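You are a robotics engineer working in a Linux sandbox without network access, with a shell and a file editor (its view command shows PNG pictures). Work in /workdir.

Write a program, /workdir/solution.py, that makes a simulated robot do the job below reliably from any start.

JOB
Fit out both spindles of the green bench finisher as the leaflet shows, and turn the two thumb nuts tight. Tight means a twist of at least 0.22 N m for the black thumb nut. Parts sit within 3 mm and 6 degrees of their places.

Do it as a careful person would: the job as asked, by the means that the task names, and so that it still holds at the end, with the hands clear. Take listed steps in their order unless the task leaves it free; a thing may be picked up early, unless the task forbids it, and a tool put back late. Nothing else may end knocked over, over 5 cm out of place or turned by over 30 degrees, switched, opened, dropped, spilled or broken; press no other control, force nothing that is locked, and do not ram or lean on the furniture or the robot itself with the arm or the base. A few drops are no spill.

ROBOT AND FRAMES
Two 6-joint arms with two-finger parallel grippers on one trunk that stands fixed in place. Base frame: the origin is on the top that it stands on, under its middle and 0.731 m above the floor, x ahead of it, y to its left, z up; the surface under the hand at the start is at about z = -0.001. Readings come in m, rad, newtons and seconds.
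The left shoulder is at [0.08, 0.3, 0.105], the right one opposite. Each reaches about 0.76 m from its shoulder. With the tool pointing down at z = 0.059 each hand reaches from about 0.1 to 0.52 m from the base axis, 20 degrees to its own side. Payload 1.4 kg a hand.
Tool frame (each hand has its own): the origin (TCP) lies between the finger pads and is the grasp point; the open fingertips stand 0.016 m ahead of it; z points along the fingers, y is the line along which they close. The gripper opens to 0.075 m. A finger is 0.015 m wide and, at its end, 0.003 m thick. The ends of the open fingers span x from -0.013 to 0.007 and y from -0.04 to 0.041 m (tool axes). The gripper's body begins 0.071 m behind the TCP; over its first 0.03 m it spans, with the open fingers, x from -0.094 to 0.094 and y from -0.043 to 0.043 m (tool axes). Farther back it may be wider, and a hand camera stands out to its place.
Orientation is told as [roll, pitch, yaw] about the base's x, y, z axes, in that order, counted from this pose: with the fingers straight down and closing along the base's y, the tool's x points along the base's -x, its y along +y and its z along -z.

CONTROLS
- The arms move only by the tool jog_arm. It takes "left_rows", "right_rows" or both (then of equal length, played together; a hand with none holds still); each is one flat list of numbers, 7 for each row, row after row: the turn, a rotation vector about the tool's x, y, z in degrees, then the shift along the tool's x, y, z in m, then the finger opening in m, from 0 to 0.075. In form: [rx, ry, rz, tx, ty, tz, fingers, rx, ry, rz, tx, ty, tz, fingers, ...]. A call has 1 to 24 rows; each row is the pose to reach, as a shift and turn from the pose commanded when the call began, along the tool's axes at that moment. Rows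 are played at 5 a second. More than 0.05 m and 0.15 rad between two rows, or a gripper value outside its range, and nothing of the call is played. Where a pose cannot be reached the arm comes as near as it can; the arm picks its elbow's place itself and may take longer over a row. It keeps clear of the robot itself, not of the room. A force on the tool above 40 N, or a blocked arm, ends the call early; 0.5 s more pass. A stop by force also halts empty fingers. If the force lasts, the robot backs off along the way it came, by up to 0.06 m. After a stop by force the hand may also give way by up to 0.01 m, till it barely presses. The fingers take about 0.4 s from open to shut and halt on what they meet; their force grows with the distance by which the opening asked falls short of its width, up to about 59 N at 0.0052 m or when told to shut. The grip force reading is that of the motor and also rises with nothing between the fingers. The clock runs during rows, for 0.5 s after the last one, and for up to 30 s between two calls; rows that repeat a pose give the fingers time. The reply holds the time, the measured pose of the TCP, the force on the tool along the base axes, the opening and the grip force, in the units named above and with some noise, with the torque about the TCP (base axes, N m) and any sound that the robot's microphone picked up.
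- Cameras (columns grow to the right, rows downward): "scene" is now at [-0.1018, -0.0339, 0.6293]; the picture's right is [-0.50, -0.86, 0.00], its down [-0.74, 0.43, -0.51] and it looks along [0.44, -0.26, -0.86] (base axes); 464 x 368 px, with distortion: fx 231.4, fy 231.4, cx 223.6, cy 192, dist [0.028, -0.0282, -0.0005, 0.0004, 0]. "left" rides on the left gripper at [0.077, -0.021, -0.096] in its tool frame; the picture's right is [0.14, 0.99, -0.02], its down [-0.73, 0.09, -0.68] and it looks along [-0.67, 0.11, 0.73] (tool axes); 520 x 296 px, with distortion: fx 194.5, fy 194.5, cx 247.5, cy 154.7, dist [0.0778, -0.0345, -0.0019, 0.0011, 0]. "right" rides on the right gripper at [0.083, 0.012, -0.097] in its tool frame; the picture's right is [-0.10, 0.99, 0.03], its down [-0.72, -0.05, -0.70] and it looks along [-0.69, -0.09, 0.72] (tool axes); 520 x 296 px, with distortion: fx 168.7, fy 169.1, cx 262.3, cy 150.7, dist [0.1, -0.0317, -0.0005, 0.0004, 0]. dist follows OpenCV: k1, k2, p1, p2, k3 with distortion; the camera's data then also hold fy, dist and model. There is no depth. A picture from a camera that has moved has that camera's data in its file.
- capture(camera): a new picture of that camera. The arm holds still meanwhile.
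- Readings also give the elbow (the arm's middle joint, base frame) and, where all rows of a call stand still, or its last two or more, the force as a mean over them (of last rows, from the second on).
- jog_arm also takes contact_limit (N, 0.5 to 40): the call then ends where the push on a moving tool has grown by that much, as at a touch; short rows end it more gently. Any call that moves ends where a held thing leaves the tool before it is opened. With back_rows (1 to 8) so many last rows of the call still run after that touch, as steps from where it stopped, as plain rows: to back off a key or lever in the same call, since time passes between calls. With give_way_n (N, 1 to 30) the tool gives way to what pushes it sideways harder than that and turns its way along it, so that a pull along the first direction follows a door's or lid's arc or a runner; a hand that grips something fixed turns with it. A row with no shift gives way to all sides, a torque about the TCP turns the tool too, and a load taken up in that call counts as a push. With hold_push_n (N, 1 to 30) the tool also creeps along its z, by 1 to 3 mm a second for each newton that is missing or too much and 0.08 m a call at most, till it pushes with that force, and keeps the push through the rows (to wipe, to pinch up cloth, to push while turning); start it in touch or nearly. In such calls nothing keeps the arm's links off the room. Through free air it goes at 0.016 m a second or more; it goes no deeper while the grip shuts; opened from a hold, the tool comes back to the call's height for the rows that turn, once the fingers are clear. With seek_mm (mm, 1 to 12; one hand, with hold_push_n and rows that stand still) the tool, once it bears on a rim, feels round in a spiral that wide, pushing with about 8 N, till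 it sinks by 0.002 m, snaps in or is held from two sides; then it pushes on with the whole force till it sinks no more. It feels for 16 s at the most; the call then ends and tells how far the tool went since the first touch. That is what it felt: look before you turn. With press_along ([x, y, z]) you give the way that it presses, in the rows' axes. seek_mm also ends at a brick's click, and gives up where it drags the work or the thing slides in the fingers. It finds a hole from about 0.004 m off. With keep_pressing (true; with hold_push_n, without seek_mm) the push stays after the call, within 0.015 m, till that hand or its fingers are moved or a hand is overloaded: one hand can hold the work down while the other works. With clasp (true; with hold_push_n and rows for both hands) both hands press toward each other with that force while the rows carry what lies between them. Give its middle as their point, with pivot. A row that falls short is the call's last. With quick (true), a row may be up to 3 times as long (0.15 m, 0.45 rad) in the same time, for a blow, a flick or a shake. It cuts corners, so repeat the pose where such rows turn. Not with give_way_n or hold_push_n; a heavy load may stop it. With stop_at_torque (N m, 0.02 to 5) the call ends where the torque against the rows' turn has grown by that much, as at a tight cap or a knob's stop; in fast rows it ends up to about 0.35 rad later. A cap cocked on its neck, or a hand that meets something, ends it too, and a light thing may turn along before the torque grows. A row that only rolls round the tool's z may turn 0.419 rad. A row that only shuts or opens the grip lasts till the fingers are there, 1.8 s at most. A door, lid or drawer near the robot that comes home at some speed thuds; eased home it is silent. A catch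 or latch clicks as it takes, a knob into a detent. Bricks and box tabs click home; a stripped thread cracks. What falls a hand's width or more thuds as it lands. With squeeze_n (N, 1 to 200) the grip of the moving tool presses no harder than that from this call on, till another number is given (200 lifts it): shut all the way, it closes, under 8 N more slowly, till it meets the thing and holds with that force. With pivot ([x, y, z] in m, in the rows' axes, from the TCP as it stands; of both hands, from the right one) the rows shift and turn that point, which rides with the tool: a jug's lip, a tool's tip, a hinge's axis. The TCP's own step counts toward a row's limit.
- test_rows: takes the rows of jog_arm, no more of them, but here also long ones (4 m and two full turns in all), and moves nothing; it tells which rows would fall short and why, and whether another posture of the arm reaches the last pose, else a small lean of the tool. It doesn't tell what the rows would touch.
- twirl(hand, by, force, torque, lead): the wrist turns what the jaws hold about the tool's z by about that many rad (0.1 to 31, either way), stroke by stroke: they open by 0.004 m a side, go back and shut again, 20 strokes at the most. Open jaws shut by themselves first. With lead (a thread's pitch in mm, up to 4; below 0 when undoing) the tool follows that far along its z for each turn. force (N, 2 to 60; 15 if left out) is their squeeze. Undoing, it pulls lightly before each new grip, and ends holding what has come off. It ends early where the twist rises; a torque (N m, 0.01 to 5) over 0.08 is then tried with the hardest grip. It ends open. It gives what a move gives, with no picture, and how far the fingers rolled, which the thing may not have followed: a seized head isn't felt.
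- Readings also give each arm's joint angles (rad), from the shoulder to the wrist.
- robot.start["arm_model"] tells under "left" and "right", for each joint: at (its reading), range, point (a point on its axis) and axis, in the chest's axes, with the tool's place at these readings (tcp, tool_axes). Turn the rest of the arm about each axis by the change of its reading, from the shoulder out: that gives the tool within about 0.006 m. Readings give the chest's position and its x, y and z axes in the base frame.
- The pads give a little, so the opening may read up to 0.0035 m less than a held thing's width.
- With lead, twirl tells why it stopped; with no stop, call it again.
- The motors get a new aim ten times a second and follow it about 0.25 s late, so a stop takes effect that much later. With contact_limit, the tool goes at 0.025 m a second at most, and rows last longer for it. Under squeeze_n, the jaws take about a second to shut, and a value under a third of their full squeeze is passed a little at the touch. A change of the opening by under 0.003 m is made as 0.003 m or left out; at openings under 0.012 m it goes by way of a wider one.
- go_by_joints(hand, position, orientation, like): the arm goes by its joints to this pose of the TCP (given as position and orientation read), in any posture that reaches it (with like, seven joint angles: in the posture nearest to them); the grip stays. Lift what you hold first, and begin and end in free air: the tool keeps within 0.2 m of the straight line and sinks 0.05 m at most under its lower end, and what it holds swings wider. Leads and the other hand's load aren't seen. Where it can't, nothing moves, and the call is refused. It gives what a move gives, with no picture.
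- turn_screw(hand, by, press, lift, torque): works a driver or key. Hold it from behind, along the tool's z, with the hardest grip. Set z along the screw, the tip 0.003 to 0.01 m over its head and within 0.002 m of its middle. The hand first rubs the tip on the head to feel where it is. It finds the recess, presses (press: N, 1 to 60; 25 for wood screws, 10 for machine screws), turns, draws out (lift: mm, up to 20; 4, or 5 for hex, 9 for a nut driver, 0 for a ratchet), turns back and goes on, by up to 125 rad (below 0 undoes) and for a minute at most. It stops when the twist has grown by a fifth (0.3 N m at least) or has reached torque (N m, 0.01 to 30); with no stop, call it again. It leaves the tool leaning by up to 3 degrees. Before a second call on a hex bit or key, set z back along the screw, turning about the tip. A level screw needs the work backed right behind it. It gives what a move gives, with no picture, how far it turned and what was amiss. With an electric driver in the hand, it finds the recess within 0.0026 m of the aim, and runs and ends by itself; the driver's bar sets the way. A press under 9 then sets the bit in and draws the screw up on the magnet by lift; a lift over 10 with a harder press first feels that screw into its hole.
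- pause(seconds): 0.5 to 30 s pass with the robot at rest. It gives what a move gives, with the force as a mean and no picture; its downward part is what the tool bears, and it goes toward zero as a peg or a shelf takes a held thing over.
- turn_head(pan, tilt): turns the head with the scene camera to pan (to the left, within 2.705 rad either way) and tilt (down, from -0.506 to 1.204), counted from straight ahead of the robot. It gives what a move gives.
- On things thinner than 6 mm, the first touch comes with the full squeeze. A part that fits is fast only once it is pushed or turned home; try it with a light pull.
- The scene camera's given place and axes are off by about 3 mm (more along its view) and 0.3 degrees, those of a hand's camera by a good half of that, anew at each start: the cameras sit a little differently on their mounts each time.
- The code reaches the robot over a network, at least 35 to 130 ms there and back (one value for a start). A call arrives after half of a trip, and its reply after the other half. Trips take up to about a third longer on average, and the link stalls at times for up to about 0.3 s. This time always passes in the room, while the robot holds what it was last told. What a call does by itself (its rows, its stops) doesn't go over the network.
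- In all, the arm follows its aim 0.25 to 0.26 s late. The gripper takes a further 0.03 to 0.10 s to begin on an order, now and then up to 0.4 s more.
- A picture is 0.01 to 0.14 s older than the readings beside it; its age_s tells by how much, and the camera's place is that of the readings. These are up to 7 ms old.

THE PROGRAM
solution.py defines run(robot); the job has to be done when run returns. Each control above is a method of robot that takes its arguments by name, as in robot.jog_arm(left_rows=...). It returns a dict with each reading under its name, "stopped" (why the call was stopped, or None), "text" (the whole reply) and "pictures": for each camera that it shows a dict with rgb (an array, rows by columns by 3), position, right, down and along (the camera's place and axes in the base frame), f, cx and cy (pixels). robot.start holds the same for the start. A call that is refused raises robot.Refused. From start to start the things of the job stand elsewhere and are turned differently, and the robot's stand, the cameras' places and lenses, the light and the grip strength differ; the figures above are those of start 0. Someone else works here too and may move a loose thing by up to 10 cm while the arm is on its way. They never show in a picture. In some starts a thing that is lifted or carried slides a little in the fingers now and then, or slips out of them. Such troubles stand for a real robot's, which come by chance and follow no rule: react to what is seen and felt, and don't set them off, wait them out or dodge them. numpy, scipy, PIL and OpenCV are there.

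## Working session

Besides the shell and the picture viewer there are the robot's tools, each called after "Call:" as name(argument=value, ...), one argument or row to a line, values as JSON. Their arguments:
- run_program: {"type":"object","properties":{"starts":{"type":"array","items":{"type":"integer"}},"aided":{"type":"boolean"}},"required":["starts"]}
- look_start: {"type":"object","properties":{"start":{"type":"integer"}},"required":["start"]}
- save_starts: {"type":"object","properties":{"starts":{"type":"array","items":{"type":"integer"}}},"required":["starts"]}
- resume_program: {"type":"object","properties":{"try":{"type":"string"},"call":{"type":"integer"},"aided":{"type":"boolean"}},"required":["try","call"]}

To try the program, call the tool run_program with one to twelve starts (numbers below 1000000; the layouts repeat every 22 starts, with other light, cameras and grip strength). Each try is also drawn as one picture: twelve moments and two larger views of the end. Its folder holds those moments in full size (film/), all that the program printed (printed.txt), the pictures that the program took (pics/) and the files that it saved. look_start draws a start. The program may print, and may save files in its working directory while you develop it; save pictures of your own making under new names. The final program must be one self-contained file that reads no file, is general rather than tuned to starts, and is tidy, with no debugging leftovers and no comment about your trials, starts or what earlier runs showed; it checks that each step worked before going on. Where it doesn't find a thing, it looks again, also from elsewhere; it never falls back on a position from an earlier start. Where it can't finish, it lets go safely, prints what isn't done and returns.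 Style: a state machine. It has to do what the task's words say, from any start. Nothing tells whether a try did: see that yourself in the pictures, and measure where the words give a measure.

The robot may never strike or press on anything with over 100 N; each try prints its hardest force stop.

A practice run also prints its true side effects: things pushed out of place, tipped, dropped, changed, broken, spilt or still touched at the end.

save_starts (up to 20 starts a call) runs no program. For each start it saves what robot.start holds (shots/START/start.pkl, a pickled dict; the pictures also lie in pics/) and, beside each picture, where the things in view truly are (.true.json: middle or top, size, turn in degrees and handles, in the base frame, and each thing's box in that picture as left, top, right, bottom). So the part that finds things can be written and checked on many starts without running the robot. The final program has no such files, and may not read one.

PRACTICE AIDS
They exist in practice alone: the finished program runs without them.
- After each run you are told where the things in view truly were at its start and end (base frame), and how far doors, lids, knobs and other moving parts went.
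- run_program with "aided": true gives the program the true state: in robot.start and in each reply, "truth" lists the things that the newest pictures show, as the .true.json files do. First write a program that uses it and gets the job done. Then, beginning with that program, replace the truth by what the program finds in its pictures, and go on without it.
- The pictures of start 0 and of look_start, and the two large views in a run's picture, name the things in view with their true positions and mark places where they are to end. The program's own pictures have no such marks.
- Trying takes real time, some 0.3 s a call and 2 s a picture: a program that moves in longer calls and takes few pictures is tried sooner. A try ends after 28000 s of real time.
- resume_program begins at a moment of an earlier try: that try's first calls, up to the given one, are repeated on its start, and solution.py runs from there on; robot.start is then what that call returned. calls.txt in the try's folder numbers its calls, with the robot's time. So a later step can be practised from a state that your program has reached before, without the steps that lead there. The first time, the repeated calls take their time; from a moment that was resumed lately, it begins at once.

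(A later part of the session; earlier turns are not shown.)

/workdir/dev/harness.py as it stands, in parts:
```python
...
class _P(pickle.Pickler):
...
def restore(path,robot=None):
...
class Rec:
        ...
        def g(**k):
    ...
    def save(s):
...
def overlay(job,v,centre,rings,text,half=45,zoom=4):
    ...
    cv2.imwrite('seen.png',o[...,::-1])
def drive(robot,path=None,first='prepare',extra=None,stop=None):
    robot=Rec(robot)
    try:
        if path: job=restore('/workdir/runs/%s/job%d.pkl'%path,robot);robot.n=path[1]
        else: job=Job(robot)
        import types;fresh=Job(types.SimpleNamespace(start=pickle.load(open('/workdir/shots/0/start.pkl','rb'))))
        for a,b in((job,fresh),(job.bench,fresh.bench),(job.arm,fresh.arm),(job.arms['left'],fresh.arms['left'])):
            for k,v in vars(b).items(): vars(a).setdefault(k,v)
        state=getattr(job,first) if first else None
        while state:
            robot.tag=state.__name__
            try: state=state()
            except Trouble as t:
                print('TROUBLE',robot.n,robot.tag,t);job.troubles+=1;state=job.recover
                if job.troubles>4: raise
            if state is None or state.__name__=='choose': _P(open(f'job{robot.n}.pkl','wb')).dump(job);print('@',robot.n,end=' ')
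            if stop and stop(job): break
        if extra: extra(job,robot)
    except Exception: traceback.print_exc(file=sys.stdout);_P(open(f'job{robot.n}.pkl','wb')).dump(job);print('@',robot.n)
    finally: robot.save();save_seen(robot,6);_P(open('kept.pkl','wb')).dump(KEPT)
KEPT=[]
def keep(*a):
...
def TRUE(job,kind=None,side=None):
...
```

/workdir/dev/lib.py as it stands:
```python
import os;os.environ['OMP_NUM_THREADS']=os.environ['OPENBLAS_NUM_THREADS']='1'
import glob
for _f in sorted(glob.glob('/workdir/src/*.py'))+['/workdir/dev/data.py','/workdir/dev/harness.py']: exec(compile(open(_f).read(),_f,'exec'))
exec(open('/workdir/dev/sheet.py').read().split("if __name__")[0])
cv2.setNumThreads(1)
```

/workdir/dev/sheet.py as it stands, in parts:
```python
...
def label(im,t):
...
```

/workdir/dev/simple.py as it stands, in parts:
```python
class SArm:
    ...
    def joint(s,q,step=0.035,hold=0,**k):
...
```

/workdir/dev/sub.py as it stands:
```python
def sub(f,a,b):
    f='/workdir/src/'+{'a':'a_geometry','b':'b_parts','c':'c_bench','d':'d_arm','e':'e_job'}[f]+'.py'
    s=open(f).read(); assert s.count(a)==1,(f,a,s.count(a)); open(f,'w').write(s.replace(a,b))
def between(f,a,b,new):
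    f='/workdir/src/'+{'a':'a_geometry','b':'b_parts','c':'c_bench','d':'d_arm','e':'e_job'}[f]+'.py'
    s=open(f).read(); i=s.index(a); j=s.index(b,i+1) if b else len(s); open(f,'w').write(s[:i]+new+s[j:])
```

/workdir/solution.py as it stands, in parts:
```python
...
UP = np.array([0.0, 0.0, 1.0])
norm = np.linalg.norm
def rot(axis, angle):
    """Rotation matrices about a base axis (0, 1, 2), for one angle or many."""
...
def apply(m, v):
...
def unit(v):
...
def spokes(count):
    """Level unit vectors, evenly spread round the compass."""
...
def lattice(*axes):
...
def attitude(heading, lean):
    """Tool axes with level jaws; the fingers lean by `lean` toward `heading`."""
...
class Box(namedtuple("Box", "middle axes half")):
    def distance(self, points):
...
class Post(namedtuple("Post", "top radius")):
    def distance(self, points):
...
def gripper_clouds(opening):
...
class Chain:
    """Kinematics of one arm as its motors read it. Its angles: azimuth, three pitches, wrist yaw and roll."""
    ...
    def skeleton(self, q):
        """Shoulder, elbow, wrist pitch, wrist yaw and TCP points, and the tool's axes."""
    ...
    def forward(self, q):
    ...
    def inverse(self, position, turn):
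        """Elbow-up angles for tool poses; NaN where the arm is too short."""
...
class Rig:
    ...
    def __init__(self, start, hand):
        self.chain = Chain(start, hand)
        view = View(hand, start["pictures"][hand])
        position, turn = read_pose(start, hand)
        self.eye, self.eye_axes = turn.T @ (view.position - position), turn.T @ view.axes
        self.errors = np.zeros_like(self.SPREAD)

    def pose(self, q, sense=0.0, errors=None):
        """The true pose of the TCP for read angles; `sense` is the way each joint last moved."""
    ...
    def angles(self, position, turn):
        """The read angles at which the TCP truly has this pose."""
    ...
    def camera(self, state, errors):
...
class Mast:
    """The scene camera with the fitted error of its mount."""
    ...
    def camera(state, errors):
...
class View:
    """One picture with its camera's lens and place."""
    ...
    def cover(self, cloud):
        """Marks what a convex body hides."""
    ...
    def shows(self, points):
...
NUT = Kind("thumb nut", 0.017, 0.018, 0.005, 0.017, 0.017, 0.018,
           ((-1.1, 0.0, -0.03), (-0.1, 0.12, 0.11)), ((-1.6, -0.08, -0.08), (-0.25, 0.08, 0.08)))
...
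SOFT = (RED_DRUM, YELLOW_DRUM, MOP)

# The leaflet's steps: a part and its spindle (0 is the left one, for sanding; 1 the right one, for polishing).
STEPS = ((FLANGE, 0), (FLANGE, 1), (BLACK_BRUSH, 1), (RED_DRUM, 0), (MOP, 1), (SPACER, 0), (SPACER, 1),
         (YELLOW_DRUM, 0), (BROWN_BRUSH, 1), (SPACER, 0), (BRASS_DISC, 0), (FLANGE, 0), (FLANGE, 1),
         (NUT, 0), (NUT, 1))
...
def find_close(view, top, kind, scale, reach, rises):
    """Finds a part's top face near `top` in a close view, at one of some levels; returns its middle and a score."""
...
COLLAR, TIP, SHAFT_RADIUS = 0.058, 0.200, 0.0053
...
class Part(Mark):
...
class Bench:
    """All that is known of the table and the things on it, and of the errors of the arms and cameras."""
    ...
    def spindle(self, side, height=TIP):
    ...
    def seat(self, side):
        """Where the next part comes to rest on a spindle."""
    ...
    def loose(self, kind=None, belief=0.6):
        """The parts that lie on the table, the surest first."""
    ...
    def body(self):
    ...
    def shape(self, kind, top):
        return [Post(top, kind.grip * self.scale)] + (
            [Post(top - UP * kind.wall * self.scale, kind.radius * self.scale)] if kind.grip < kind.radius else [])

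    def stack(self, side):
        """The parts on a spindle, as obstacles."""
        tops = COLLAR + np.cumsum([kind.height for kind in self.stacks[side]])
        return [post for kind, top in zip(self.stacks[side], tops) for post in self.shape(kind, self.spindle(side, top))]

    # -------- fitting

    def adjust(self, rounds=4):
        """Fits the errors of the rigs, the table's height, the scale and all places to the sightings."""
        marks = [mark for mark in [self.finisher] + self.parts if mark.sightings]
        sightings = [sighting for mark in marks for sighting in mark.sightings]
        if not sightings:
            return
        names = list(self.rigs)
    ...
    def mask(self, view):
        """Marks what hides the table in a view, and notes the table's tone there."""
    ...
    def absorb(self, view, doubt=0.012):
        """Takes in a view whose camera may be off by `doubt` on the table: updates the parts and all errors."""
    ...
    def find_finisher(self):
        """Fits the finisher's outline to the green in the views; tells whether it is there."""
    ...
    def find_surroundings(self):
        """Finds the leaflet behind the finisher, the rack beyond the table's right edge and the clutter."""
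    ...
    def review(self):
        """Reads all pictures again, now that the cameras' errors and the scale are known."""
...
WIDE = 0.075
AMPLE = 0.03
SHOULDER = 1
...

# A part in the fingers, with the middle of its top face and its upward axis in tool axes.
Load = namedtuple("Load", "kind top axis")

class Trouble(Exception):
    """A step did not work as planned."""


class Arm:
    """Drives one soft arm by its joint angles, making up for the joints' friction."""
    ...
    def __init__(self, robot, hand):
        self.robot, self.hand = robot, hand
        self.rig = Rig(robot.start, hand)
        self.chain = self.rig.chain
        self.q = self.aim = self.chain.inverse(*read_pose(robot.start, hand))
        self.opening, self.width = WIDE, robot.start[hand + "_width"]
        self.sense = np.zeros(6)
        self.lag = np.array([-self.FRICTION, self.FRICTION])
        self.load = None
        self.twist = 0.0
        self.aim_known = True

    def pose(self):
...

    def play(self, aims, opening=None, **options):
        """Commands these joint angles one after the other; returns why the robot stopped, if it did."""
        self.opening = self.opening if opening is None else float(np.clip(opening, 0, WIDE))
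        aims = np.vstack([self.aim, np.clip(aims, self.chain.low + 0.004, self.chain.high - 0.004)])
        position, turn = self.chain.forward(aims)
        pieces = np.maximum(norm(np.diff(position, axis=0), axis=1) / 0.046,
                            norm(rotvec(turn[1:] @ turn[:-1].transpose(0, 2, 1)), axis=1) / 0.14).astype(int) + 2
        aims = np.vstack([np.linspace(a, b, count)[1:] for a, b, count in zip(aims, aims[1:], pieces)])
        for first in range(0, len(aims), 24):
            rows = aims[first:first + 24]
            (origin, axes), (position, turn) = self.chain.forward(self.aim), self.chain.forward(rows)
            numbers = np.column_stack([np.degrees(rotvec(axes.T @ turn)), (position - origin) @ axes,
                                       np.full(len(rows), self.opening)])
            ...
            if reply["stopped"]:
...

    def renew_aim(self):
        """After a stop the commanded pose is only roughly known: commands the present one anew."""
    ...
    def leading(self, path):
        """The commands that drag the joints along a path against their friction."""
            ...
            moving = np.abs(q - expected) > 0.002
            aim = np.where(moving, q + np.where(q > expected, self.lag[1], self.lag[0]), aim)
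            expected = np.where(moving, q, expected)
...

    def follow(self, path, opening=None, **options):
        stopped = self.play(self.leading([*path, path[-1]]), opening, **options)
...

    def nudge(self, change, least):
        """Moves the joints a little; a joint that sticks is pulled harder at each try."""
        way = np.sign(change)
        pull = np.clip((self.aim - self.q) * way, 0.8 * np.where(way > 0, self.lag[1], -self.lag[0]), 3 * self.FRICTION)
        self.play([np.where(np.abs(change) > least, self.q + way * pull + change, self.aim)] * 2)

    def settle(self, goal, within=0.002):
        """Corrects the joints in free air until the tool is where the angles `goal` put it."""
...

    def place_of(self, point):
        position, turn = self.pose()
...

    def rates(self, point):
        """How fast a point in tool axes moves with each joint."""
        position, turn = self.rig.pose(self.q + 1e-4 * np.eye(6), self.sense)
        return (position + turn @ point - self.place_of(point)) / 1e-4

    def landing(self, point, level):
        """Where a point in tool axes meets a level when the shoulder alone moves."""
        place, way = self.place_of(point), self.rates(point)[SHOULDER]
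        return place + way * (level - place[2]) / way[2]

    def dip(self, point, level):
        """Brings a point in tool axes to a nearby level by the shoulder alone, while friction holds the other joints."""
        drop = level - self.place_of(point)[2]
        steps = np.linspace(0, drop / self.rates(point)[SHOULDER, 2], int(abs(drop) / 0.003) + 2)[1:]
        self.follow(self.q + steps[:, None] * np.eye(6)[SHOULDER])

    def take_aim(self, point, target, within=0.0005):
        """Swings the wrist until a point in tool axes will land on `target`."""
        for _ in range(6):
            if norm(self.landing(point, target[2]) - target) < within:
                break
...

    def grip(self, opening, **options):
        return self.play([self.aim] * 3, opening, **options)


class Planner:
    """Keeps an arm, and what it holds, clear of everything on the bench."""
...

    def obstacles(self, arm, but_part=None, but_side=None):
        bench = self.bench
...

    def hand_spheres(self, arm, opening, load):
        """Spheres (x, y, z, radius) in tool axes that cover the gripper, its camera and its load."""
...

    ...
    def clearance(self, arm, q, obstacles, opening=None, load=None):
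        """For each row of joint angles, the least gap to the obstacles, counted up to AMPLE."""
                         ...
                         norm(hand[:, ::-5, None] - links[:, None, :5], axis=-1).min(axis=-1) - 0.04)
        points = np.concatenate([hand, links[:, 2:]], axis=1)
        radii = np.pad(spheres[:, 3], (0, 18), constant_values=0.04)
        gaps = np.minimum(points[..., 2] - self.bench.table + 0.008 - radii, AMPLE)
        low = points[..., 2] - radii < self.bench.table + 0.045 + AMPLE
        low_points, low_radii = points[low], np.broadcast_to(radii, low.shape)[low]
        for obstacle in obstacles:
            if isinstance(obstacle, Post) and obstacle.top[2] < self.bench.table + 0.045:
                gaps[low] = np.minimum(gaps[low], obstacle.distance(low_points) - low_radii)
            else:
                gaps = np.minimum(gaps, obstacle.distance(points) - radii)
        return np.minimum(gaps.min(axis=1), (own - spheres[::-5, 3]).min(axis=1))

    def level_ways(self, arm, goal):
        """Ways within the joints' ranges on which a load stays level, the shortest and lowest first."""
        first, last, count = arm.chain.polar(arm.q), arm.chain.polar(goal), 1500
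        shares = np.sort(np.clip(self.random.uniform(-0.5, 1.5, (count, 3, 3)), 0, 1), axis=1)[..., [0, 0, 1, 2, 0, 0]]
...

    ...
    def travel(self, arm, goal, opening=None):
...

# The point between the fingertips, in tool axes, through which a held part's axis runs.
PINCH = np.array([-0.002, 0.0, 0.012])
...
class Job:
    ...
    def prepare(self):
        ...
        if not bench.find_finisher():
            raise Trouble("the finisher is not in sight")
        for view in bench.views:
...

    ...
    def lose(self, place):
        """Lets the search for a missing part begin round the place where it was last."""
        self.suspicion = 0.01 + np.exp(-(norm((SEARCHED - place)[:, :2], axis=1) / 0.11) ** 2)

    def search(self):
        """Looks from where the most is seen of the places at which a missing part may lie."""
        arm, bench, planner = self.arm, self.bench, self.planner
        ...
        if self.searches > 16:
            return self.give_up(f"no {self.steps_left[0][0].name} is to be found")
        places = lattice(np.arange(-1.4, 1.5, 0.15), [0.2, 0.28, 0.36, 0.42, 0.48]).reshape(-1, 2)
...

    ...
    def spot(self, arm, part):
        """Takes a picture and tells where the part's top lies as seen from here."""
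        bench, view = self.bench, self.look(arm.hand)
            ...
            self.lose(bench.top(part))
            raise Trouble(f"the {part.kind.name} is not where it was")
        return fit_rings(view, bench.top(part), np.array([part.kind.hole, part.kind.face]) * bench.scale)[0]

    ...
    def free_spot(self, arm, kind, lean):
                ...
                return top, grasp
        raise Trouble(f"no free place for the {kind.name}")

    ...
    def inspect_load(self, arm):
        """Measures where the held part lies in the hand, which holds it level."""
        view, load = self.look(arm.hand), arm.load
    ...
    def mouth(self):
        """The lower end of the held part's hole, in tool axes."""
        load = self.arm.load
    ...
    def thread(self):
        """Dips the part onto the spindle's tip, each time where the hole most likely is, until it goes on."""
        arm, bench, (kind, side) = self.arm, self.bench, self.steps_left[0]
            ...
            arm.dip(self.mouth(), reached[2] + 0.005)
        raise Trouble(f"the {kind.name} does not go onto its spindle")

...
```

View /workdir/v/s.png

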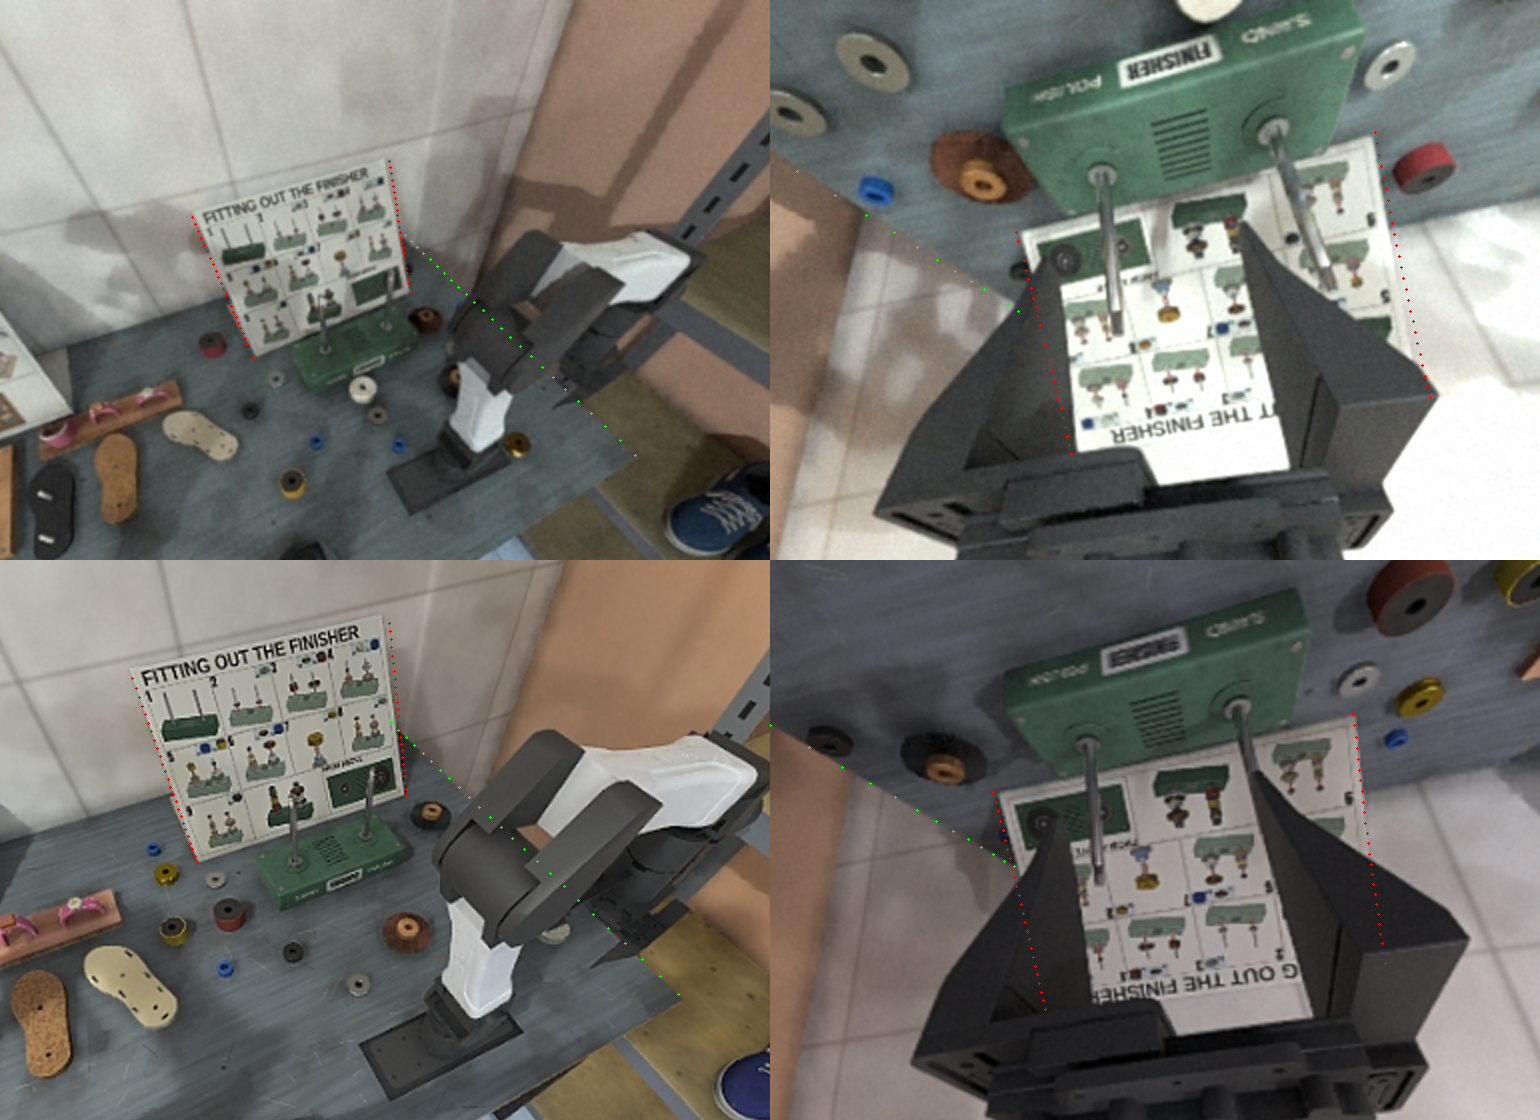

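```bash
cd /workdir && cp -r src src_old && cat > src/e_job.py <<'E'
# ---------------------------------------------------------------- planning grasps

# `way` points from the part to where the hand comes from; `room` is the least gap to other things on that way.
Grasp = namedtuple("Grasp", "merit room arm part lean turn way opening")
APPROACH = np.array([0.0, 0.012, 0.025, 0.04, 0.055, 0.07])
ALL_LEANS = np.arange(-0.25, 0.91, 0.05)


def pinch(lean):
    """The point between the fingertips, in tool axes, through which a held part's axis runs."""
    return np.multiply.outer(lean, [0.006, 0.0, 0.0]) + [0.0005, 0.0, 0.012]


class Strategist:
    """Decides which part to take, how to hold it, and where to leave it on the way."""

    def __init__(self, bench, arms, planner):
        self.bench, self.arms, self.planner = bench, arms, planner
        self.fitter = arms["right"]

    def grasp_path(self, grasp, top, distances):
        """Joint angles at these distances along the grasp's way from a part whose top lies at `top`."""
        point = top - UP * (grasp.part.kind.wall * self.bench.scale - 0.0055)
        return grasp.arm.reach(pinch(grasp.lean), point + np.multiply.outer(distances, grasp.way), grasp.turn)

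    def plan_grasp(self, arm, part, leans, obstacles=None, roll=0.0):
        """The best grasp of a part with one of these leans, with the wrist rolled near to `roll` if there is a choice."""
        obstacles = obstacles or self.planner.obstacles(arm, [part])
        heading, lean, slant = lattice(np.arange(0, 2 * np.pi, 0.07), leans, [0, 1]).reshape(-1, 3).T
        turn, top = attitude(heading, lean), self.bench.top(part)
        way = np.where(slant[:, None], -turn[..., 2], UP)
        opening = min(WIDE, 2 * part.kind.grip * self.bench.scale + 0.013)
        q = self.grasp_path(Grasp(0, 0, arm, part, lean, turn, way, opening), top, APPROACH)
        cost = 0.0004 * (np.abs(q[0, :, 4]) + np.abs(q[0, :, 5] - roll)) + 0.006 * np.maximum(lean - 0.5, 0)
        good = np.flatnonzero(((arm.chain.slack(q) > 0.05) & (q[..., 2] > 0.2)).all(axis=0) & (lean > slant - 0.7))
        if not len(good):
            return Grasp(-1.0, -1.0, arm, part, *[None] * 4)
        room = self.planner.clearance(arm, q[0, good], obstacles, opening)
        good = good[np.argsort(cost[good] - np.minimum(room, 0.02))[:60]]
        room = self.planner.clearance(arm, q[:, good].reshape(-1, 6), obstacles, opening).reshape(len(q), -1)
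        least = room.min(axis=0)
        merit = np.minimum(least, 0.008) + 0.2 * np.minimum(least, 0.02) + 0.05 * room.mean(axis=0) - cost[good]
        best = good[merit.argmax()]
        return Grasp(merit.max(), least[merit.argmax()], arm, part, lean[best], turn[best], way[best], opening)

    def plan_shift(self, part, depth=2):
        """The grasp with which to move a part to a better place, or first another part that is in its way."""
        grasp = self.plan_grasp(self.fitter, part, ALL_LEANS)
        if grasp.room < 0.005 or grasp.lean > 0.72:
            grasp = max(grasp, self.plan_grasp(self.arms["left"], part, ALL_LEANS), key=lambda g: g.merit)
        if grasp.room > 0.005 or not depth:
            return grasp
        arm, bench, planner = grasp.arm, self.bench, self.planner
        free = self.plan_grasp(arm, part, ALL_LEANS, planner.obstacles(arm, bench.parts))
        if free.room < grasp.room + 0.001:
            return grasp
        path = self.grasp_path(free, bench.top(part), APPROACH)
        blocker = min((other for other in bench.loose() if other is not part), key=lambda other: planner.clearance(
            arm, path, bench.shape(other.kind, bench.top(other)), free.opening).min())
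        return max(grasp, self.plan_shift(blocker, depth - 1), key=lambda g: g.merit)

    def plan_fetch(self, parts, side):
        """The grasp that takes one of these like parts straight to a spindle, or else a shift that prepares for it."""
        lean, roll = self.carrying_pose(parts[0].kind, side)
        grasp = max((self.plan_grasp(self.fitter, part, [lean], roll=roll) for part in parts), key=lambda g: g.merit)
        return grasp if grasp.room > 0.005 else max(map(self.plan_shift, parts), key=lambda g: g.merit)

    def hemmed_in(self):
        """The parts behind the finisher that are harder to get at once the spindles are full."""
        bench, arm, found = self.bench, self.fitter, []
        now = self.planner.obstacles(arm, bench.parts)
        later = now + [post for side in (0, 1) for post in bench.stack(side, [k for k, s in STEPS if s == side])]
        for part in bench.loose():
            if part.pose[0] > bench.finisher.pose[0]:
                room = self.plan_grasp(arm, part, ALL_LEANS[::2], later).room
                if room < 0.006 and self.plan_grasp(arm, part, ALL_LEANS[::2], now).room > room + 0.001:
                    found.append(part)
        return found

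    def free_spot(self, arm, kind, lean):
        """The grasp with which this arm can leave its load where the fitting arm can take it for a spindle."""
        bench = self.bench
        places = lattice(np.arange(0.12, 0.46, 0.015), np.arange(-0.62, 0.16, 0.015), [bench.table]).reshape(-1, 3)
        room = np.min([obstacle.distance(places) for obstacle in self.planner.obstacles(self.fitter)], axis=0) - kind.radius
        room = np.minimum(room, bench.rack.distance(places) - 0.09)
        merit = np.minimum(room, 0.05) - 0.02 * norm(places - arm.pose()[0], axis=1)
        merit -= 0.3 * np.maximum(np.abs(norm((places - self.fitter.chain.base)[:, :2], axis=1) - 0.3) - 0.1, 0)
        carrying = min(self.carrying_pose(kind, side)[0] for side in {side for wanted, side in STEPS if wanted == kind})
        for place in places[[k for k in np.argsort(-merit) if room[k] > 0.012]]:
            part = Part(place)
            part.votes[kind] = 2.0
            grasp = self.plan_grasp(arm, part, [lean])
            if grasp.room > 0.006 and self.plan_grasp(self.fitter, part, [carrying]).room > 0.011:
                return grasp
        raise Trouble(f"no free place for the {kind.name}")

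    def work_heights(self, kind, side):
        """The highest, middle and lowest height of the fingertips over the spindle's tip while they put a part on."""
        bench = self.bench
        below = (kind.height - kind.wall) * bench.scale + 0.0055
        return np.linspace(HOVER + below, max(bench.seat(side)[2] - bench.spindle(side)[2] + below, -0.12), 3)

    def spindle_turn(self, kind, side, lean):
        """The tool's best axes for putting a part on a spindle, their margin, and the wrist's roll."""
        arm, planner = self.fitter, self.planner
        turns = attitude(np.arange(0, 2 * np.pi, 0.05), lean)
        q = arm.reach(pinch(lean), self.bench.spindle(side) + UP * self.work_heights(kind, side)[:, None, None], turns)
        slack = arm.chain.slack(q).min(axis=0)
        good = slack >= min(slack.max(), 0.03)
        room = planner.clearance(arm, np.nan_to_num(q[:, good].reshape(-1, 6)), planner.obstacles(arm, but_side=side), WIDE)
        margin = np.minimum(8 * room.reshape(3, -1).min(axis=0), slack[good])
        return turns[good][margin.argmax()], margin.max(), q[0, good][margin.argmax(), 5]

    def carrying_pose(self, kind, side):
        """The least backward lean at which the wrist can lift a part over a spindle, and the wrist's roll there."""
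        for lean in np.arange(-0.38, -0.66, -0.03):
            _, margin, roll = self.spindle_turn(kind, side, lean)
            if margin > 0.06:
                break
        return lean, roll


# ---------------------------------------------------------------- the job

# Views for the survey, in the terms of Chain.posture, with the azimuth counted from the finisher's.
TOURS = {"right": ((-0.5, 0.22, 0.25, -2.5, -0.65), (0.2, 0.21, 0.24, -2.5, -0.65), (0.9, 0.25, 0.25, -2.4, -0.6),
                   (0.65, 0.42, 0.25, -2.2, -0.6), (0.15, 0.41, 0.265, -2.2, -0.65), (-0.25, 0.41, 0.265, -2.2, -0.65),
                   (0.0, 0.2, 0.22, 0.0, 0.35), (0.7, 0.3, 0.15, 1.2, 0.1), (0.6, 0.42, 0.25, 2.2, -0.6),
                   (-0.1, 0.4, 0.265, 2.2, -0.65), (-0.55, 0.41, 0.25, 2.2, -0.6), (-0.7, 0.24, 0.2, 2.3, -0.5)),
         "left": ((-0.1, 0.3, 0.25, 2.3, -0.6), (0.2, 0.4, 0.25, 2.2, -0.6), (0.1, 0.36, 0.17, 0.0, 0.2),
                  (-0.1, 0.36, 0.25, -2.3, -0.6), (0.35, 0.42, 0.25, -2.2, -0.6))}

SEARCHED = lattice(np.arange(0.02, 0.69, 0.025), np.arange(-0.74, 0.3, 0.025), [0.01]).reshape(-1, 3)

HOVER = 0.014
NUT_LEAN, NUT_PITCH = 0.55, 0.002
TIGHT = 0.45  # N m beyond the joints' friction: twice what is asked, as the reading is rough


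class Job:
    """The state machine: each state is a method that returns the next state, or None at the end."""

    def __init__(self, robot):
        self.robot = robot
        self.arms = {hand: Arm(robot, hand) for hand in ("right", "left")}
        self.arm = self.arms["right"]
        self.bench = Bench({"scene": Mast(), **{hand: arm.rig for hand, arm in self.arms.items()}})
        self.planner = Planner(self.bench, self.arms)
        self.strategist = Strategist(self.bench, self.arms, self.planner)
        self.grasp = self.turn = self.tip = self.slack_nut = None
        self.to_shift, self.way_out, self.entries = [], [], []
        self.suspicion = np.ones(len(SEARCHED))
        self.nut_height = 0.012
        self.searches = self.troubles = self.picks = 0

    def run(self):
        state = self.prepare
        while state:
            try:
                state = state()
            except (Trouble, self.robot.Refused) as trouble:
                state = self.react(state, trouble)

    @property
    def steps_left(self):
        return STEPS[sum(map(len, self.bench.stacks)):]

    # -------- looking round

    def look(self, camera):
        view = View(camera, self.robot.capture(camera=camera)["pictures"][camera])
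        view.state = self.bench.rigs[camera].state(view, self.arm.sense)
        self.bench.place(view)
        for arm in self.arms.values():
            position, turn = arm.pose()
            for cloud in gripper_clouds(arm.width):
                view.cover(position + cloud @ turn.T)
            if camera == "scene":
                joints = arm.chain.skeleton(arm.q)[0]
                for ends in zip(joints, joints[1:]):
                    view.cover(np.linspace(*ends, 8)[:, None] + 0.035 * lattice(*[[-1, 1]] * 3).reshape(-1, 3))
        return view

    def prepare(self):
        """Draws both hands back, clear of all that may stand on the table, and finds the finisher."""
        bench = self.bench
        for arm in self.arms.values():
            arm.lift(0.25)
            arm.follow(np.linspace(arm.q, arm.rest, 10))
        for pan in (-0.45, -0.1, -0.8):
            self.robot.turn_head(pan=pan, tilt=0.95)
            bench.views.append(self.look("scene"))
            if bench.find_finisher():
                break
        else:
            raise Trouble("the finisher is not in sight")
        behind_arm = self.arm.chain.base[1] + 0.06 - bench.finisher.pose[1]
        if behind_arm > 0:
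            for azimuth, height, lean in ((-1.3, 0.26, 0.5), (-1.45, 0.12, 0.0)):
                self.arm.follow(np.linspace(self.arm.q, self.arm.chain.posture([azimuth, 0.17, height, 0, lean, 0]), 10))
                bench.views.append(self.look("scene"))
            bench.find_finisher()
        for view in bench.views:
            bench.absorb(view)
        bench.find_surroundings()
        return self.survey

    def survey(self):
        """Looks at the bench from all round, which also tells the errors of the arm's readings."""
        arm, bench, planner = self.arm, self.bench, self.planner
        for azimuth, distance, *rest in TOURS[arm.hand]:
            options = arm.chain.posture([[0.8 * arm.azimuth(bench.finisher.pose) + azimuth + 0.06 * k,
                                          distance - 0.008 * k, *rest, 0] for k in range(7)])
            good = (planner.clearance(arm, options, planner.obstacles(arm)) > 0.027) & (arm.chain.slack(options) > 0.03)
            if good.any():
                planner.travel(arm, options[good.argmax()])
                bench.absorb(self.look(arm.hand), doubt=0.07)
        if arm is self.strategist.fitter:
            bench.find_finisher()
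            bench.find_surroundings()
            bench.review()
            bench.find_surroundings()
            self.to_shift = self.strategist.hemmed_in()
        arm.surveyed = True
        return self.choose

    def lose(self, place):
        """Lets the search for a missing part begin round the place where it was last."""
        self.suspicion = 0.01 + np.exp(-(norm((SEARCHED - place)[:, :2], axis=1) / 0.11) ** 2)

    def search(self):
        """Looks from where the most is seen of the places at which a missing part may lie."""
        self.searches += 1
        if self.searches > 16:
            return self.give_up(f"no {self.steps_left[0][0].name} is to be found")
        self.change_arm(self.strategist.fitter)
        arm, bench, planner = self.arm, self.bench, self.planner
        places = lattice(np.arange(-1.4, 1.5, 0.15), [0.2, 0.28, 0.36, 0.42, 0.48]).reshape(-1, 2)
        options = arm.chain.posture([[*place, height, way * heading, lean, 0] for place in places for way in (-1, 1)
                                     for height, heading, lean in ((0.26, 2.2, -0.65), (0.16, 2.2, -0.4), (0.14, 1.4, -0.1))])
        options = options[arm.chain.slack(options) > 0.04]
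        options = options[planner.clearance(arm, options, planner.obstacles(arm), WIDE) > 0.02]
        arm.grip(WIDE)
        view, sights = self.look(arm.hand), []
        for q in options:
            view.position, view.axes = arm.rig.camera(np.array([q, 0 * q]), arm.rig.errors)
            rays = unit(view.position - SEARCHED)
            lines = SEARCHED + rays * np.arange(0, 0.2, 0.015)[:, None, None]
            hidden = np.min([box.distance(lines) for box in (bench.body(), bench.leaflet, bench.rack)], axis=(0, 1)) < 0.008
            sights.append(view.shows(SEARCHED[:, None] + 0.025 * spokes(4)).all(axis=1) * ~hidden * rays[:, 2] ** 3)
        best = np.argmax(sights @ self.suspicion)
        self.suspicion *= 1 - 0.95 * sights[best] ** 0.5
        planner.travel(arm, options[best])
        bench.absorb(self.look(arm.hand))
        bench.absorb(self.look("scene"))
        return self.choose

    def choose(self):
        if self.slack_nut is not None:
            return self.run_nut_down
        if not self.steps_left:
            return self.finish
        kind, side = self.steps_left[0]
        self.to_shift = [part for part in self.to_shift if part in self.bench.loose()]
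        parts = self.bench.loose(kind)[:sum(wanted == kind for wanted, _ in self.steps_left)]
        if not parts:
            return self.search
        self.grasp = self.strategist.plan_shift(self.to_shift[0]) if self.to_shift else self.strategist.plan_fetch(parts, side)
        DEBUG("plan", self.grasp.part.kind.name, self.grasp.part.pose[:2] * 1e3, self.grasp.arm.hand, self.grasp.lean, self.grasp.room * 1e3)
        if self.grasp.room < -0.01:
            self.grasp.part.present = False
            self.lose(self.bench.top(self.grasp.part))
            raise Trouble(f"the {self.grasp.part.kind.name} is out of reach")
        self.change_arm(self.grasp.arm)
        return self.pick if self.arm.surveyed else self.survey

    def change_arm(self, arm):
        if arm is not self.arm:
            self.planner.travel(self.arm, self.arm.rest)
            self.arm = arm

    # -------- picking up and setting down

    def spot(self, part):
        """Takes a picture and tells where the part's top lies as seen from here."""
        bench, view = self.bench, self.look(self.arm.hand)
        if unit(view.position - bench.top(part))[2] > 0.65:
            misses = part.misses
            bench.absorb(view)
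            if part.misses > misses:
                part.present = False
                self.lose(bench.top(part))
                raise Trouble(f"the {part.kind.name} is not where it was")
        bench.mask(view)
        top = bench.top(part)
        seen, score = find_close(view, top, part.kind, bench.scale, 0.01, [0.0])
        ray = unit(seen - view.position)
        DEBUG("  spot", score, (seen - top) * 1e3)
        return seen + ray * ((top - seen) @ ray) if score > 0.35 else top

    def holds(self):
        kind = self.arm.load.kind
        return -0.004 < 2 * kind.grip * self.bench.scale - self.arm.width < (0.012 if kind in SOFT else 0.0055)

    def check_grip(self):
        if not self.holds():
            raise Trouble(f"the {self.arm.load.kind.name} is not in the fingers")

    def let_go(self):
        self.arm.grip(2 * self.arm.load.kind.grip * self.bench.scale + 0.013)
        self.arm.load = None

    def back_out(self):
        """Takes the hand out of a tight place by the way that was planned for it."""
        arm, way_out, self.way_out = self.arm, self.way_out, []
        rest = [q for q in way_out if arm.rig.pose(q)[0][2] > arm.pose()[0][2]]
        if rest:
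            arm.follow(rest)

    def pick(self):
        grasp, arm, part, kind = self.grasp, self.arm, self.grasp.part, self.grasp.part.kind

        def at(distances):
            return self.strategist.grasp_path(grasp, top, distances)

        self.picks += 1
        if self.picks > 60:
            return self.give_up("the parts keep getting away")
        top = self.bench.top(part)
        self.planner.travel(arm, at(APPROACH[-1]), min(WIDE, grasp.opening + 2 * max(grasp.room, 0)))
        top = self.spot(part)
        room = self.planner.clearance(arm, at(APPROACH), self.planner.obstacles(arm, [part]), grasp.opening).min()
        if part.kind != kind or room < min(grasp.room, 0.005) - 0.007:
            return self.choose
        self.way_out, near = at(APPROACH), kind.wall + 0.01
        arm.follow(at(np.linspace(APPROACH[-1], near, 5)), grasp.opening)
        arm.settle(at(near))
        arm.follow(at(np.linspace(near, 0.0, 5)))
        arm.settle(at(0.0), 0.0015)
        arm.grip(0.0, squeeze_n=16 if kind in SOFT else 35)
        position, turn = arm.pose()
        arm.load = Load(kind, (top - position) @ turn * [1, 0, 1], unit(UP @ turn * [1, 0, 1]))
        DEBUG("  grip", arm.width * 1e3, 2 * kind.grip * self.bench.scale * 1e3, (position - arm.rig.pose(at(0.0))[0]) * 1e3)
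        part.present = False
        self.check_grip()
        self.back_out()
        self.check_grip()
        self.searches = 0
        return self.carry if grasp.lean < ALL_LEANS[0] else self.set_down

    def set_down(self):
        arm = self.arm
        grasp = self.strategist.free_spot(arm, arm.load.kind, arm.load.lean)

        def at(distances):
            return arm.reach(arm.load.top, self.bench.top(grasp.part) + np.multiply.outer(distances, grasp.way), grasp.turn)

        self.planner.travel(arm, at(APPROACH[-1]))
        self.check_grip()
        self.way_out = at(APPROACH)
        arm.follow(at([0.055, 0.04, 0.028, 0.018, 0.01, 0.005, 0.001]))
        arm.settle(at(0.001))
        self.check_grip()
        self.let_go()
        self.bench.parts.append(grasp.part)
        self.back_out()
        return self.choose

    # -------- putting a part on its spindle

    def inspect_load(self):
        """Measures where the held part lies in the hand, which holds it level."""
        arm = self.arm
        view, (position, turn) = self.look(arm.hand), arm.pose()
        view.free[:] = 1
        top, score = find_close(view, arm.place_of(arm.load.top), arm.load.kind, self.bench.scale, 0.01,
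                                np.arange(-0.01, 0.0061, 0.002))
        DEBUG("  load", score, arm.load.top * 1e3, (top - position) @ turn * 1e3, overlay(self, view, top, [(top, arm.load.kind.face * self.bench.scale)], arm.load.kind.name, 45, 2))
        if score > 0.3:
            arm.load = arm.load._replace(top=(top - position) @ turn)

    def mouth(self):
        """The lower end of the held part's hole, in tool axes."""
        load = self.arm.load
        return load.top - load.axis * load.kind.height * self.bench.scale

    def over_tip(self, heights):
        return self.arm.reach(self.mouth(), self.tip + np.multiply.outer(heights, UP), self.turn)

    def depth(self):
        return self.tip[2] - self.arm.place_of(self.mouth())[2]

    def lower(self, depth, pace):
        """Lowers the held part along the spindle; tells whether it followed."""
        self.arm.follow(self.over_tip(-np.r_[self.depth():depth:pace, depth]))
        self.check_grip()
        return self.depth() > depth - 0.007

    def carry(self):
        arm, (kind, side) = self.arm, self.steps_left[0]
        self.turn, _, roll = self.strategist.spindle_turn(kind, side, arm.load.lean)
        self.tip = self.bench.spindle(side)
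        offsets = [arm.place_of(mouth, q) - self.tip for at, q, mouth in self.entries if at == side and q[5] * roll > 0]
        self.tip = self.tip + np.sum(offsets, axis=0) * np.array([1, 1, 0]) / (len(offsets) + 0.3)
        self.planner.travel(arm, self.over_tip(HOVER))
        self.check_grip()
        return self.thread

    def thread(self):
        """Dips the part onto the spindle's tip, each time where the hole most likely is, until it goes on."""
        arm, (kind, side) = self.arm, self.steps_left[0]
        places = self.tip + lattice(*[np.arange(-0.009, 0.0091, 0.0002)] * 2, [0.0])
        odds = (1 + (norm(places - self.tip, axis=2) / 0.0025) ** 2) ** -2.5
        touches = []
        for attempt in range(45):
            if attempt % 5 == 0:
                self.inspect_load()
            target = places.reshape(-1, 3)[ndimage.gaussian_filter(odds, 3).argmax()].copy()
            if touches:
                target[2] = np.median(touches[-5:])
            else:
                # A nut goes on only a little, so it first feels the tip's height beside its hole.
                self.tip = target = target + self.turn[:, 1] * (0.0045 if kind == NUT else 0.0)
                arm.settle(self.over_tip(0.007))
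            arm.take_aim(self.mouth(), target)
            posture = arm.landing(self.mouth(), target[2])
            self.tip = np.array([*arm.place_of(self.mouth(), posture)[:2], self.tip[2]])
            self.way_out = self.over_tip(np.r_[-0.16:HOVER:0.015, HOVER])
            arm.dip(self.mouth(), target[2] - 0.007)
            self.check_grip()
            sunk = target[2] - arm.place_of(self.mouth())[2] > 0.0035
            DEBUG("   try", *((p - self.bench.spindle(side)) * 1e3 for p in (target, self.tip, arm.place_of(self.mouth()))), (arm.aim - arm.q)[1] * 1e3, TRUE(self, kind))
            if kind == NUT and not touches:
                arm.dip(self.mouth(), arm.place_of(self.mouth())[2] - 0.006)
            elif sunk and (kind == NUT or self.lower(0.019, 0.003)):
                self.entries.append((side, posture, self.mouth()))
                return self.slide_down
            touches.append(arm.place_of(self.mouth())[2])
            odds *= 1 - 0.85 * np.exp(-(norm(places - self.tip, axis=2) / 0.0011) ** 4)
            arm.dip(self.mouth(), touches[-1] + 0.005)
        raise Trouble(f"the {kind.name} does not go onto its spindle")

    def slide_down(self):
        kind, side = self.steps_left[0]
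        deepest = self.depth() + 0.004 if kind == NUT else np.ptp(self.strategist.work_heights(kind, side)) - HOVER
        for attempt in range(12):
            depth = min(deepest, self.depth() + 0.03)
            if not self.lower(depth, 0.005 if depth < 0.05 else 0.01):
                DEBUG("   stuck", depth * 1e3, self.depth() * 1e3, TRUE(self, kind))
                self.arm.wiggle()
            elif depth == deepest:
                break
        else:
            raise Trouble(f"the {kind.name} jams on its spindle")
        self.let_go()
        self.count_as_fitted()
        self.back_out()
        DEBUG("   on", keep('on', self.look(self.arm.hand), side, list(self.bench.stacks[side]), self.tip, self.bench.seat(side), self.bench.scale))
        return self.choose

    def count_as_fitted(self):
        kind, side = self.steps_left[0]
        self.bench.stacks[side].append(kind)
        if kind == NUT:
            self.slack_nut, self.nut_height = side, 0.012

    # -------- turning a nut tight

    def at_nut(self, headings, heights=0.0):
        """Joint angles with the fingertips round the slack nut's knob, the hand turned about the spindle."""
        arm, bench = self.arm, self.bench
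        knob = bench.seat(self.slack_nut) + UP * (self.nut_height - NUT.height * bench.scale)
        return arm.reach(pinch(NUT_LEAN), knob + np.multiply.outer(heights, UP), attitude(arm.azimuth(knob) + headings, NUT_LEAN))

    def widest_stroke(self):
        """The headings, in the order of a tightening stroke, through which the hand can turn about the nut."""
        arm, planner, headings = self.arm, self.planner, np.linspace(1.2, -1.2, 19)
        q = self.at_nut(headings)
        room = planner.clearance(arm, np.nan_to_num(q), planner.obstacles(arm, but_side=self.slack_nut), 0.05)
        runs, count = ndimage.label((arm.chain.slack(q) > 0.07) & (room > 0.008))
        if not count:
            raise Trouble("no room to turn the thumb nut")
        return headings[runs == 1 + np.bincount(runs)[1:].argmax()]

    def grip_nut(self, squeeze):
        """Shuts the fingers on the nut's knob; if they meet the wider flange under it, the next grip is set higher."""
        self.arm.grip(0.0, squeeze_n=squeeze)
        excess = self.arm.width - 2 * NUT.grip * self.bench.scale
        if abs(excess) > 0.0055:
            raise Trouble("the thumb nut is not between the fingers")
        if excess > 0.001:
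            self.nut_height = min(self.nut_height + 0.002, 0.018)

    def run_nut_down(self):
        """Turns the nut stroke by stroke, in a grip that slips long before the thread could strip, till it is seated."""
        arm, stroke = self.arm, self.widest_stroke()
        opening, middle = 2 * NUT.grip * self.bench.scale + 0.014, np.median(stroke)
        self.planner.travel(arm, self.at_nut(middle, 0.04), opening)
        self.way_out = self.at_nut(middle, [0.01, 0.025, 0.04])
        arm.follow([*self.at_nut(middle, [0.03, 0.02, 0.01]), *self.at_nut(stroke[stroke >= middle][::-1])])
        twists = []
        for _ in range(int(75 / np.ptp(stroke))):
            arm.settle(self.at_nut(stroke[0]), 0.003)
            self.grip_nut(18)
            arm.follow(self.at_nut(stroke, (stroke - stroke[0]) * NUT_PITCH / (2 * np.pi)))
            twists.append(arm.twist)
            DEBUG("   stroke", arm.twist * 100, arm.width * 1e3, TRUE(self, NUT))
            arm.grip(opening)
            if twists[-1] > min(np.median(twists) + 0.13, 0.35):
                arm.follow(self.at_nut(stroke[stroke < middle + 0.55][::-1]))
                return self.tighten
            arm.follow(self.at_nut(stroke[::-1]))
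        raise Trouble("the thumb nut does not come to its seat")

    def tighten(self):
        """Turns the seated nut on in small steps, in a hard grip, until the twist is well above what is asked."""
        arm, stroke = self.arm, self.widest_stroke()
        opening, heading = arm.opening, min(np.median(stroke) + 0.5, stroke[0])
        idle = []
        for heading in heading - np.array([0.15, 0.2, 0.25]):
            arm.follow(self.at_nut(np.array([heading + 0.025, heading])))
            idle.append(arm.twist)
        self.grip_nut(50)
        lead, tight = arm.aim - self.at_nut(heading), 0
        for heading in np.arange(heading - 0.035, max(heading - 0.9, stroke[-1]), -0.035):
            arm.command([self.at_nut(heading) + lead] * 2)
            tight = tight + 1 if arm.twist - np.mean(idle) > TIGHT else 0
            DEBUG("   tighten", arm.twist * 100, np.mean(idle) * 100, TRUE(self, NUT))
            if tight == 2:
                break
        arm.play([self.at_nut(heading + 0.04) + lead])
        arm.grip(opening)
        self.way_out = self.at_nut(heading, [0.01, 0.025, 0.04])
        if tight == 2:
            self.slack_nut = None
        self.back_out()
        return self.choose

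    # -------- the end, and what goes wrong

    def finish(self):
        self.planner.travel(self.arm, self.arm.rest, WIDE)
        print("Both spindles are fitted out and both thumb nuts are tight.")

    def react(self, state, trouble):
        print(f"Trouble in {state.__name__}: {trouble}")
        self.troubles += 1
        if state == self.leave:
            return None
        if self.troubles > 20 or not self.bench.rack:
            return self.give_up(trouble)
        if state == self.slide_down and self.arm.load and not self.holds():
            self.arm.load = None
            self.count_as_fitted()
        return self.recover

    def recover(self):
        """Frees the hand, and lets the search begin where a part has left it."""
        arm = self.arm
        if not arm.aim_known:
            arm.renew_aim()
        if arm.load:
            arm.grip(arm.opening)
            if not self.holds():
                self.lose(arm.pose()[0])
                self.let_go()
        elif arm.opening == 0:
            arm.grip(0.05)
        self.back_out()
        return self.set_down if arm.load else self.choose if arm.surveyed else self.survey

    def give_up(self, reason):
        undone = [f"the {kind.name} on the {SIDES[side]} spindle" for kind, side in self.steps_left]
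        if self.slack_nut is not None:
            undone.insert(0, f"tightening the {SIDES[self.slack_nut]} thumb nut")
        print(f"Stopped, as {reason}. Not done: {', '.join(undone) or 'drawing the hand back'}.")
        return self.leave

    def leave(self):
        """Lays down what the hand holds and draws it back."""
        if self.bench.rack:
            if self.recover() == self.set_down:
                self.set_down()
            self.planner.travel(self.arm, self.arm.rest)


def run(robot):
    Job(robot).run()
E
python - <<'E'
exec(open('/workdir/dev/sub.py').read())
between('d','# A part in the fingers','class Trouble','''
class Load(namedtuple("Load", "kind top axis")):
    """A part in the fingers, with the middle of its top face and its upward axis in tool axes."""

    @property
    def lean(self):
        return np.arctan2(-self.axis[0], -self.axis[2])


''')
sub('d','''        self.lag = np.array([-self.FRICTION, self.FRICTION])
''','''        self.rest = self.chain.posture([0.3 if hand == "left" else -0.1, 0.19, 0.26, 0, 0.5, 0])
''')
sub('d','self.aim_known = True','self.aim_known, self.surveyed = True, False')
sub('d','q + np.where(q > expected, self.lag[1], self.lag[0])','q + np.sign(q - expected) * self.FRICTION')
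sub('d','0.8 * np.where(way > 0, self.lag[1], -self.lag[0])','0.8 * self.FRICTION')
between('d','    def follow(','    def nudge(','''    def command(self, aims, opening=None):
        stopped = self.play(aims, opening)
        if stopped:
            raise Trouble(f"the {self.hand} arm was {stopped}")

    def follow(self, path, opening=None):
        self.command(self.leading([*path, path[-1]]), opening)

    def lift(self, height):
        """Raises the hand straight up from wherever it is, leaning it outward as far as its wrist needs."""
        position, turn = self.chain.forward(self.q)
        path = [self.q]
        while position[2] < height:
            position = position + UP * 0.01
            q = self.chain.inverse(position, turn)
            while q[3] > self.chain.high[3] - 0.04:
                tip = rot(2, q[0]) @ rot(1, -0.01) @ rot(2, -q[0])
                pivot = np.array([*position[:2], max(0.19, position[2])])
                position, turn = pivot + tip @ (position - pivot), tip @ turn
                q = self.chain.inverse(position, turn)
            path.append(q)
        self.follow(path)

''')
sub('d','self.play([np.where(np.abs(change)','self.command([np.where(np.abs(change)')
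between('d','    def place_of(','    def take_aim(','''    def rates(self, point):
        """How fast a point in tool axes moves with each joint."""
        return (self.place_of(point, self.q + 1e-4 * np.eye(6)) - self.place_of(point)) / 1e-4

    def landing(self, point, level):
        """The angles at which a point in tool axes meets a nearby level when the shoulder alone moves."""
        return self.q + np.eye(6)[SHOULDER] * (level - self.place_of(point)[2]) / self.rates(point)[SHOULDER, 2]

    def dip(self, point, level):
        """Brings a point in tool axes to a nearby level by the shoulder alone, while friction holds the other joints."""
        rows = int(abs(level - self.place_of(point)[2]) / 0.003) + 2
        self.follow(np.linspace(self.q, self.landing(point, level), rows)[1:])

''')
sub('d','norm(self.landing(point, target[2]) - target)','norm(self.place_of(point, self.landing(point, target[2])) - target)')
sub('d','''    def play(self''','''    def place_of(self, point, q=None):
        position, turn = self.rig.pose(self.q if q is None else q, self.sense)
        return position + turn @ point

    def reach(self, point, place, turn):
        """The angles that bring a point in tool axes to a place, with these tool axes."""
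        return self.rig.angles(place - apply(turn, point), turn)

    def azimuth(self, place):
        return np.arctan2(place[1] - self.chain.base[1], place[0] - self.chain.base[0])

    def play(self''')
sub('d','''        self.opening = self.opening if opening''','''        if np.isnan(aims).any():
            raise Trouble(f"the {self.hand} arm is too short")
        self.opening = self.opening if opening''')
sub('d','''    def grip(self''','''    def wiggle(self):
        """Rocks the wrist, to free a load that binds."""
        self.command([*(self.aim + np.pad(0.05 * spokes(8), ((0, 0), (3, 0)))), self.aim])

    def grip(self''')
between('d','    def obstacles(','    def hand_spheres','''    def obstacles(self, arm, but_parts=(), but_side=None):
        """All that one arm has to keep clear of while the other one rests."""
        bench = self.bench
        found = [bench.body(), bench.leaflet, bench.rack, bench.clutter, *bench.bounds(),
                 Post(UP * 0.12, 0.058), Post(UP * 0.75, 0.035)]
        for other in self.arms.values():
            found.append(Box(other.chain.base * [1, 1, 0], np.eye(3), np.array([0.043, 0.112, 0.018])))
            if other is not arm:
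                found += [Post(point + UP * 0.06, 0.08) for point in other.chain.skeleton(other.rest)[0]]
        for side in {0, 1} - {but_side}:
            found += bench.stack(side) + [Post(bench.spindle(side), 0.008)]
        for part in bench.loose():
            if part not in but_parts:
                found += bench.shape(part.kind, bench.top(part))
        return found

''')
between('d','        points = np.concatenate([hand, links','    def level_ways','''        points = np.concatenate([hand, links[:, 2:]], axis=1)
        radii = np.pad(spheres[:, 3], (0, 18), constant_values=0.04)
        may_touch = np.pad(np.clip(spheres[:, 2] + 0.02, 0, 0.02), (0, 18))
        gaps = np.minimum(points[..., 2] - self.bench.table + may_touch - radii, AMPLE)
        low = points[..., 2] - radii < self.bench.table + 0.045 + AMPLE
        low_points, low_radii = points[low], np.broadcast_to(radii, low.shape)[low]
        for obstacle in obstacles:
            near = obstacle.distance(points[:, ::-3]).min(axis=1) < AMPLE + 0.08
            if isinstance(obstacle, Post) and obstacle.top[2] < self.bench.table + 0.045 and near.any():
                gaps[low] = np.minimum(gaps[low], obstacle.distance(low_points) - low_radii)
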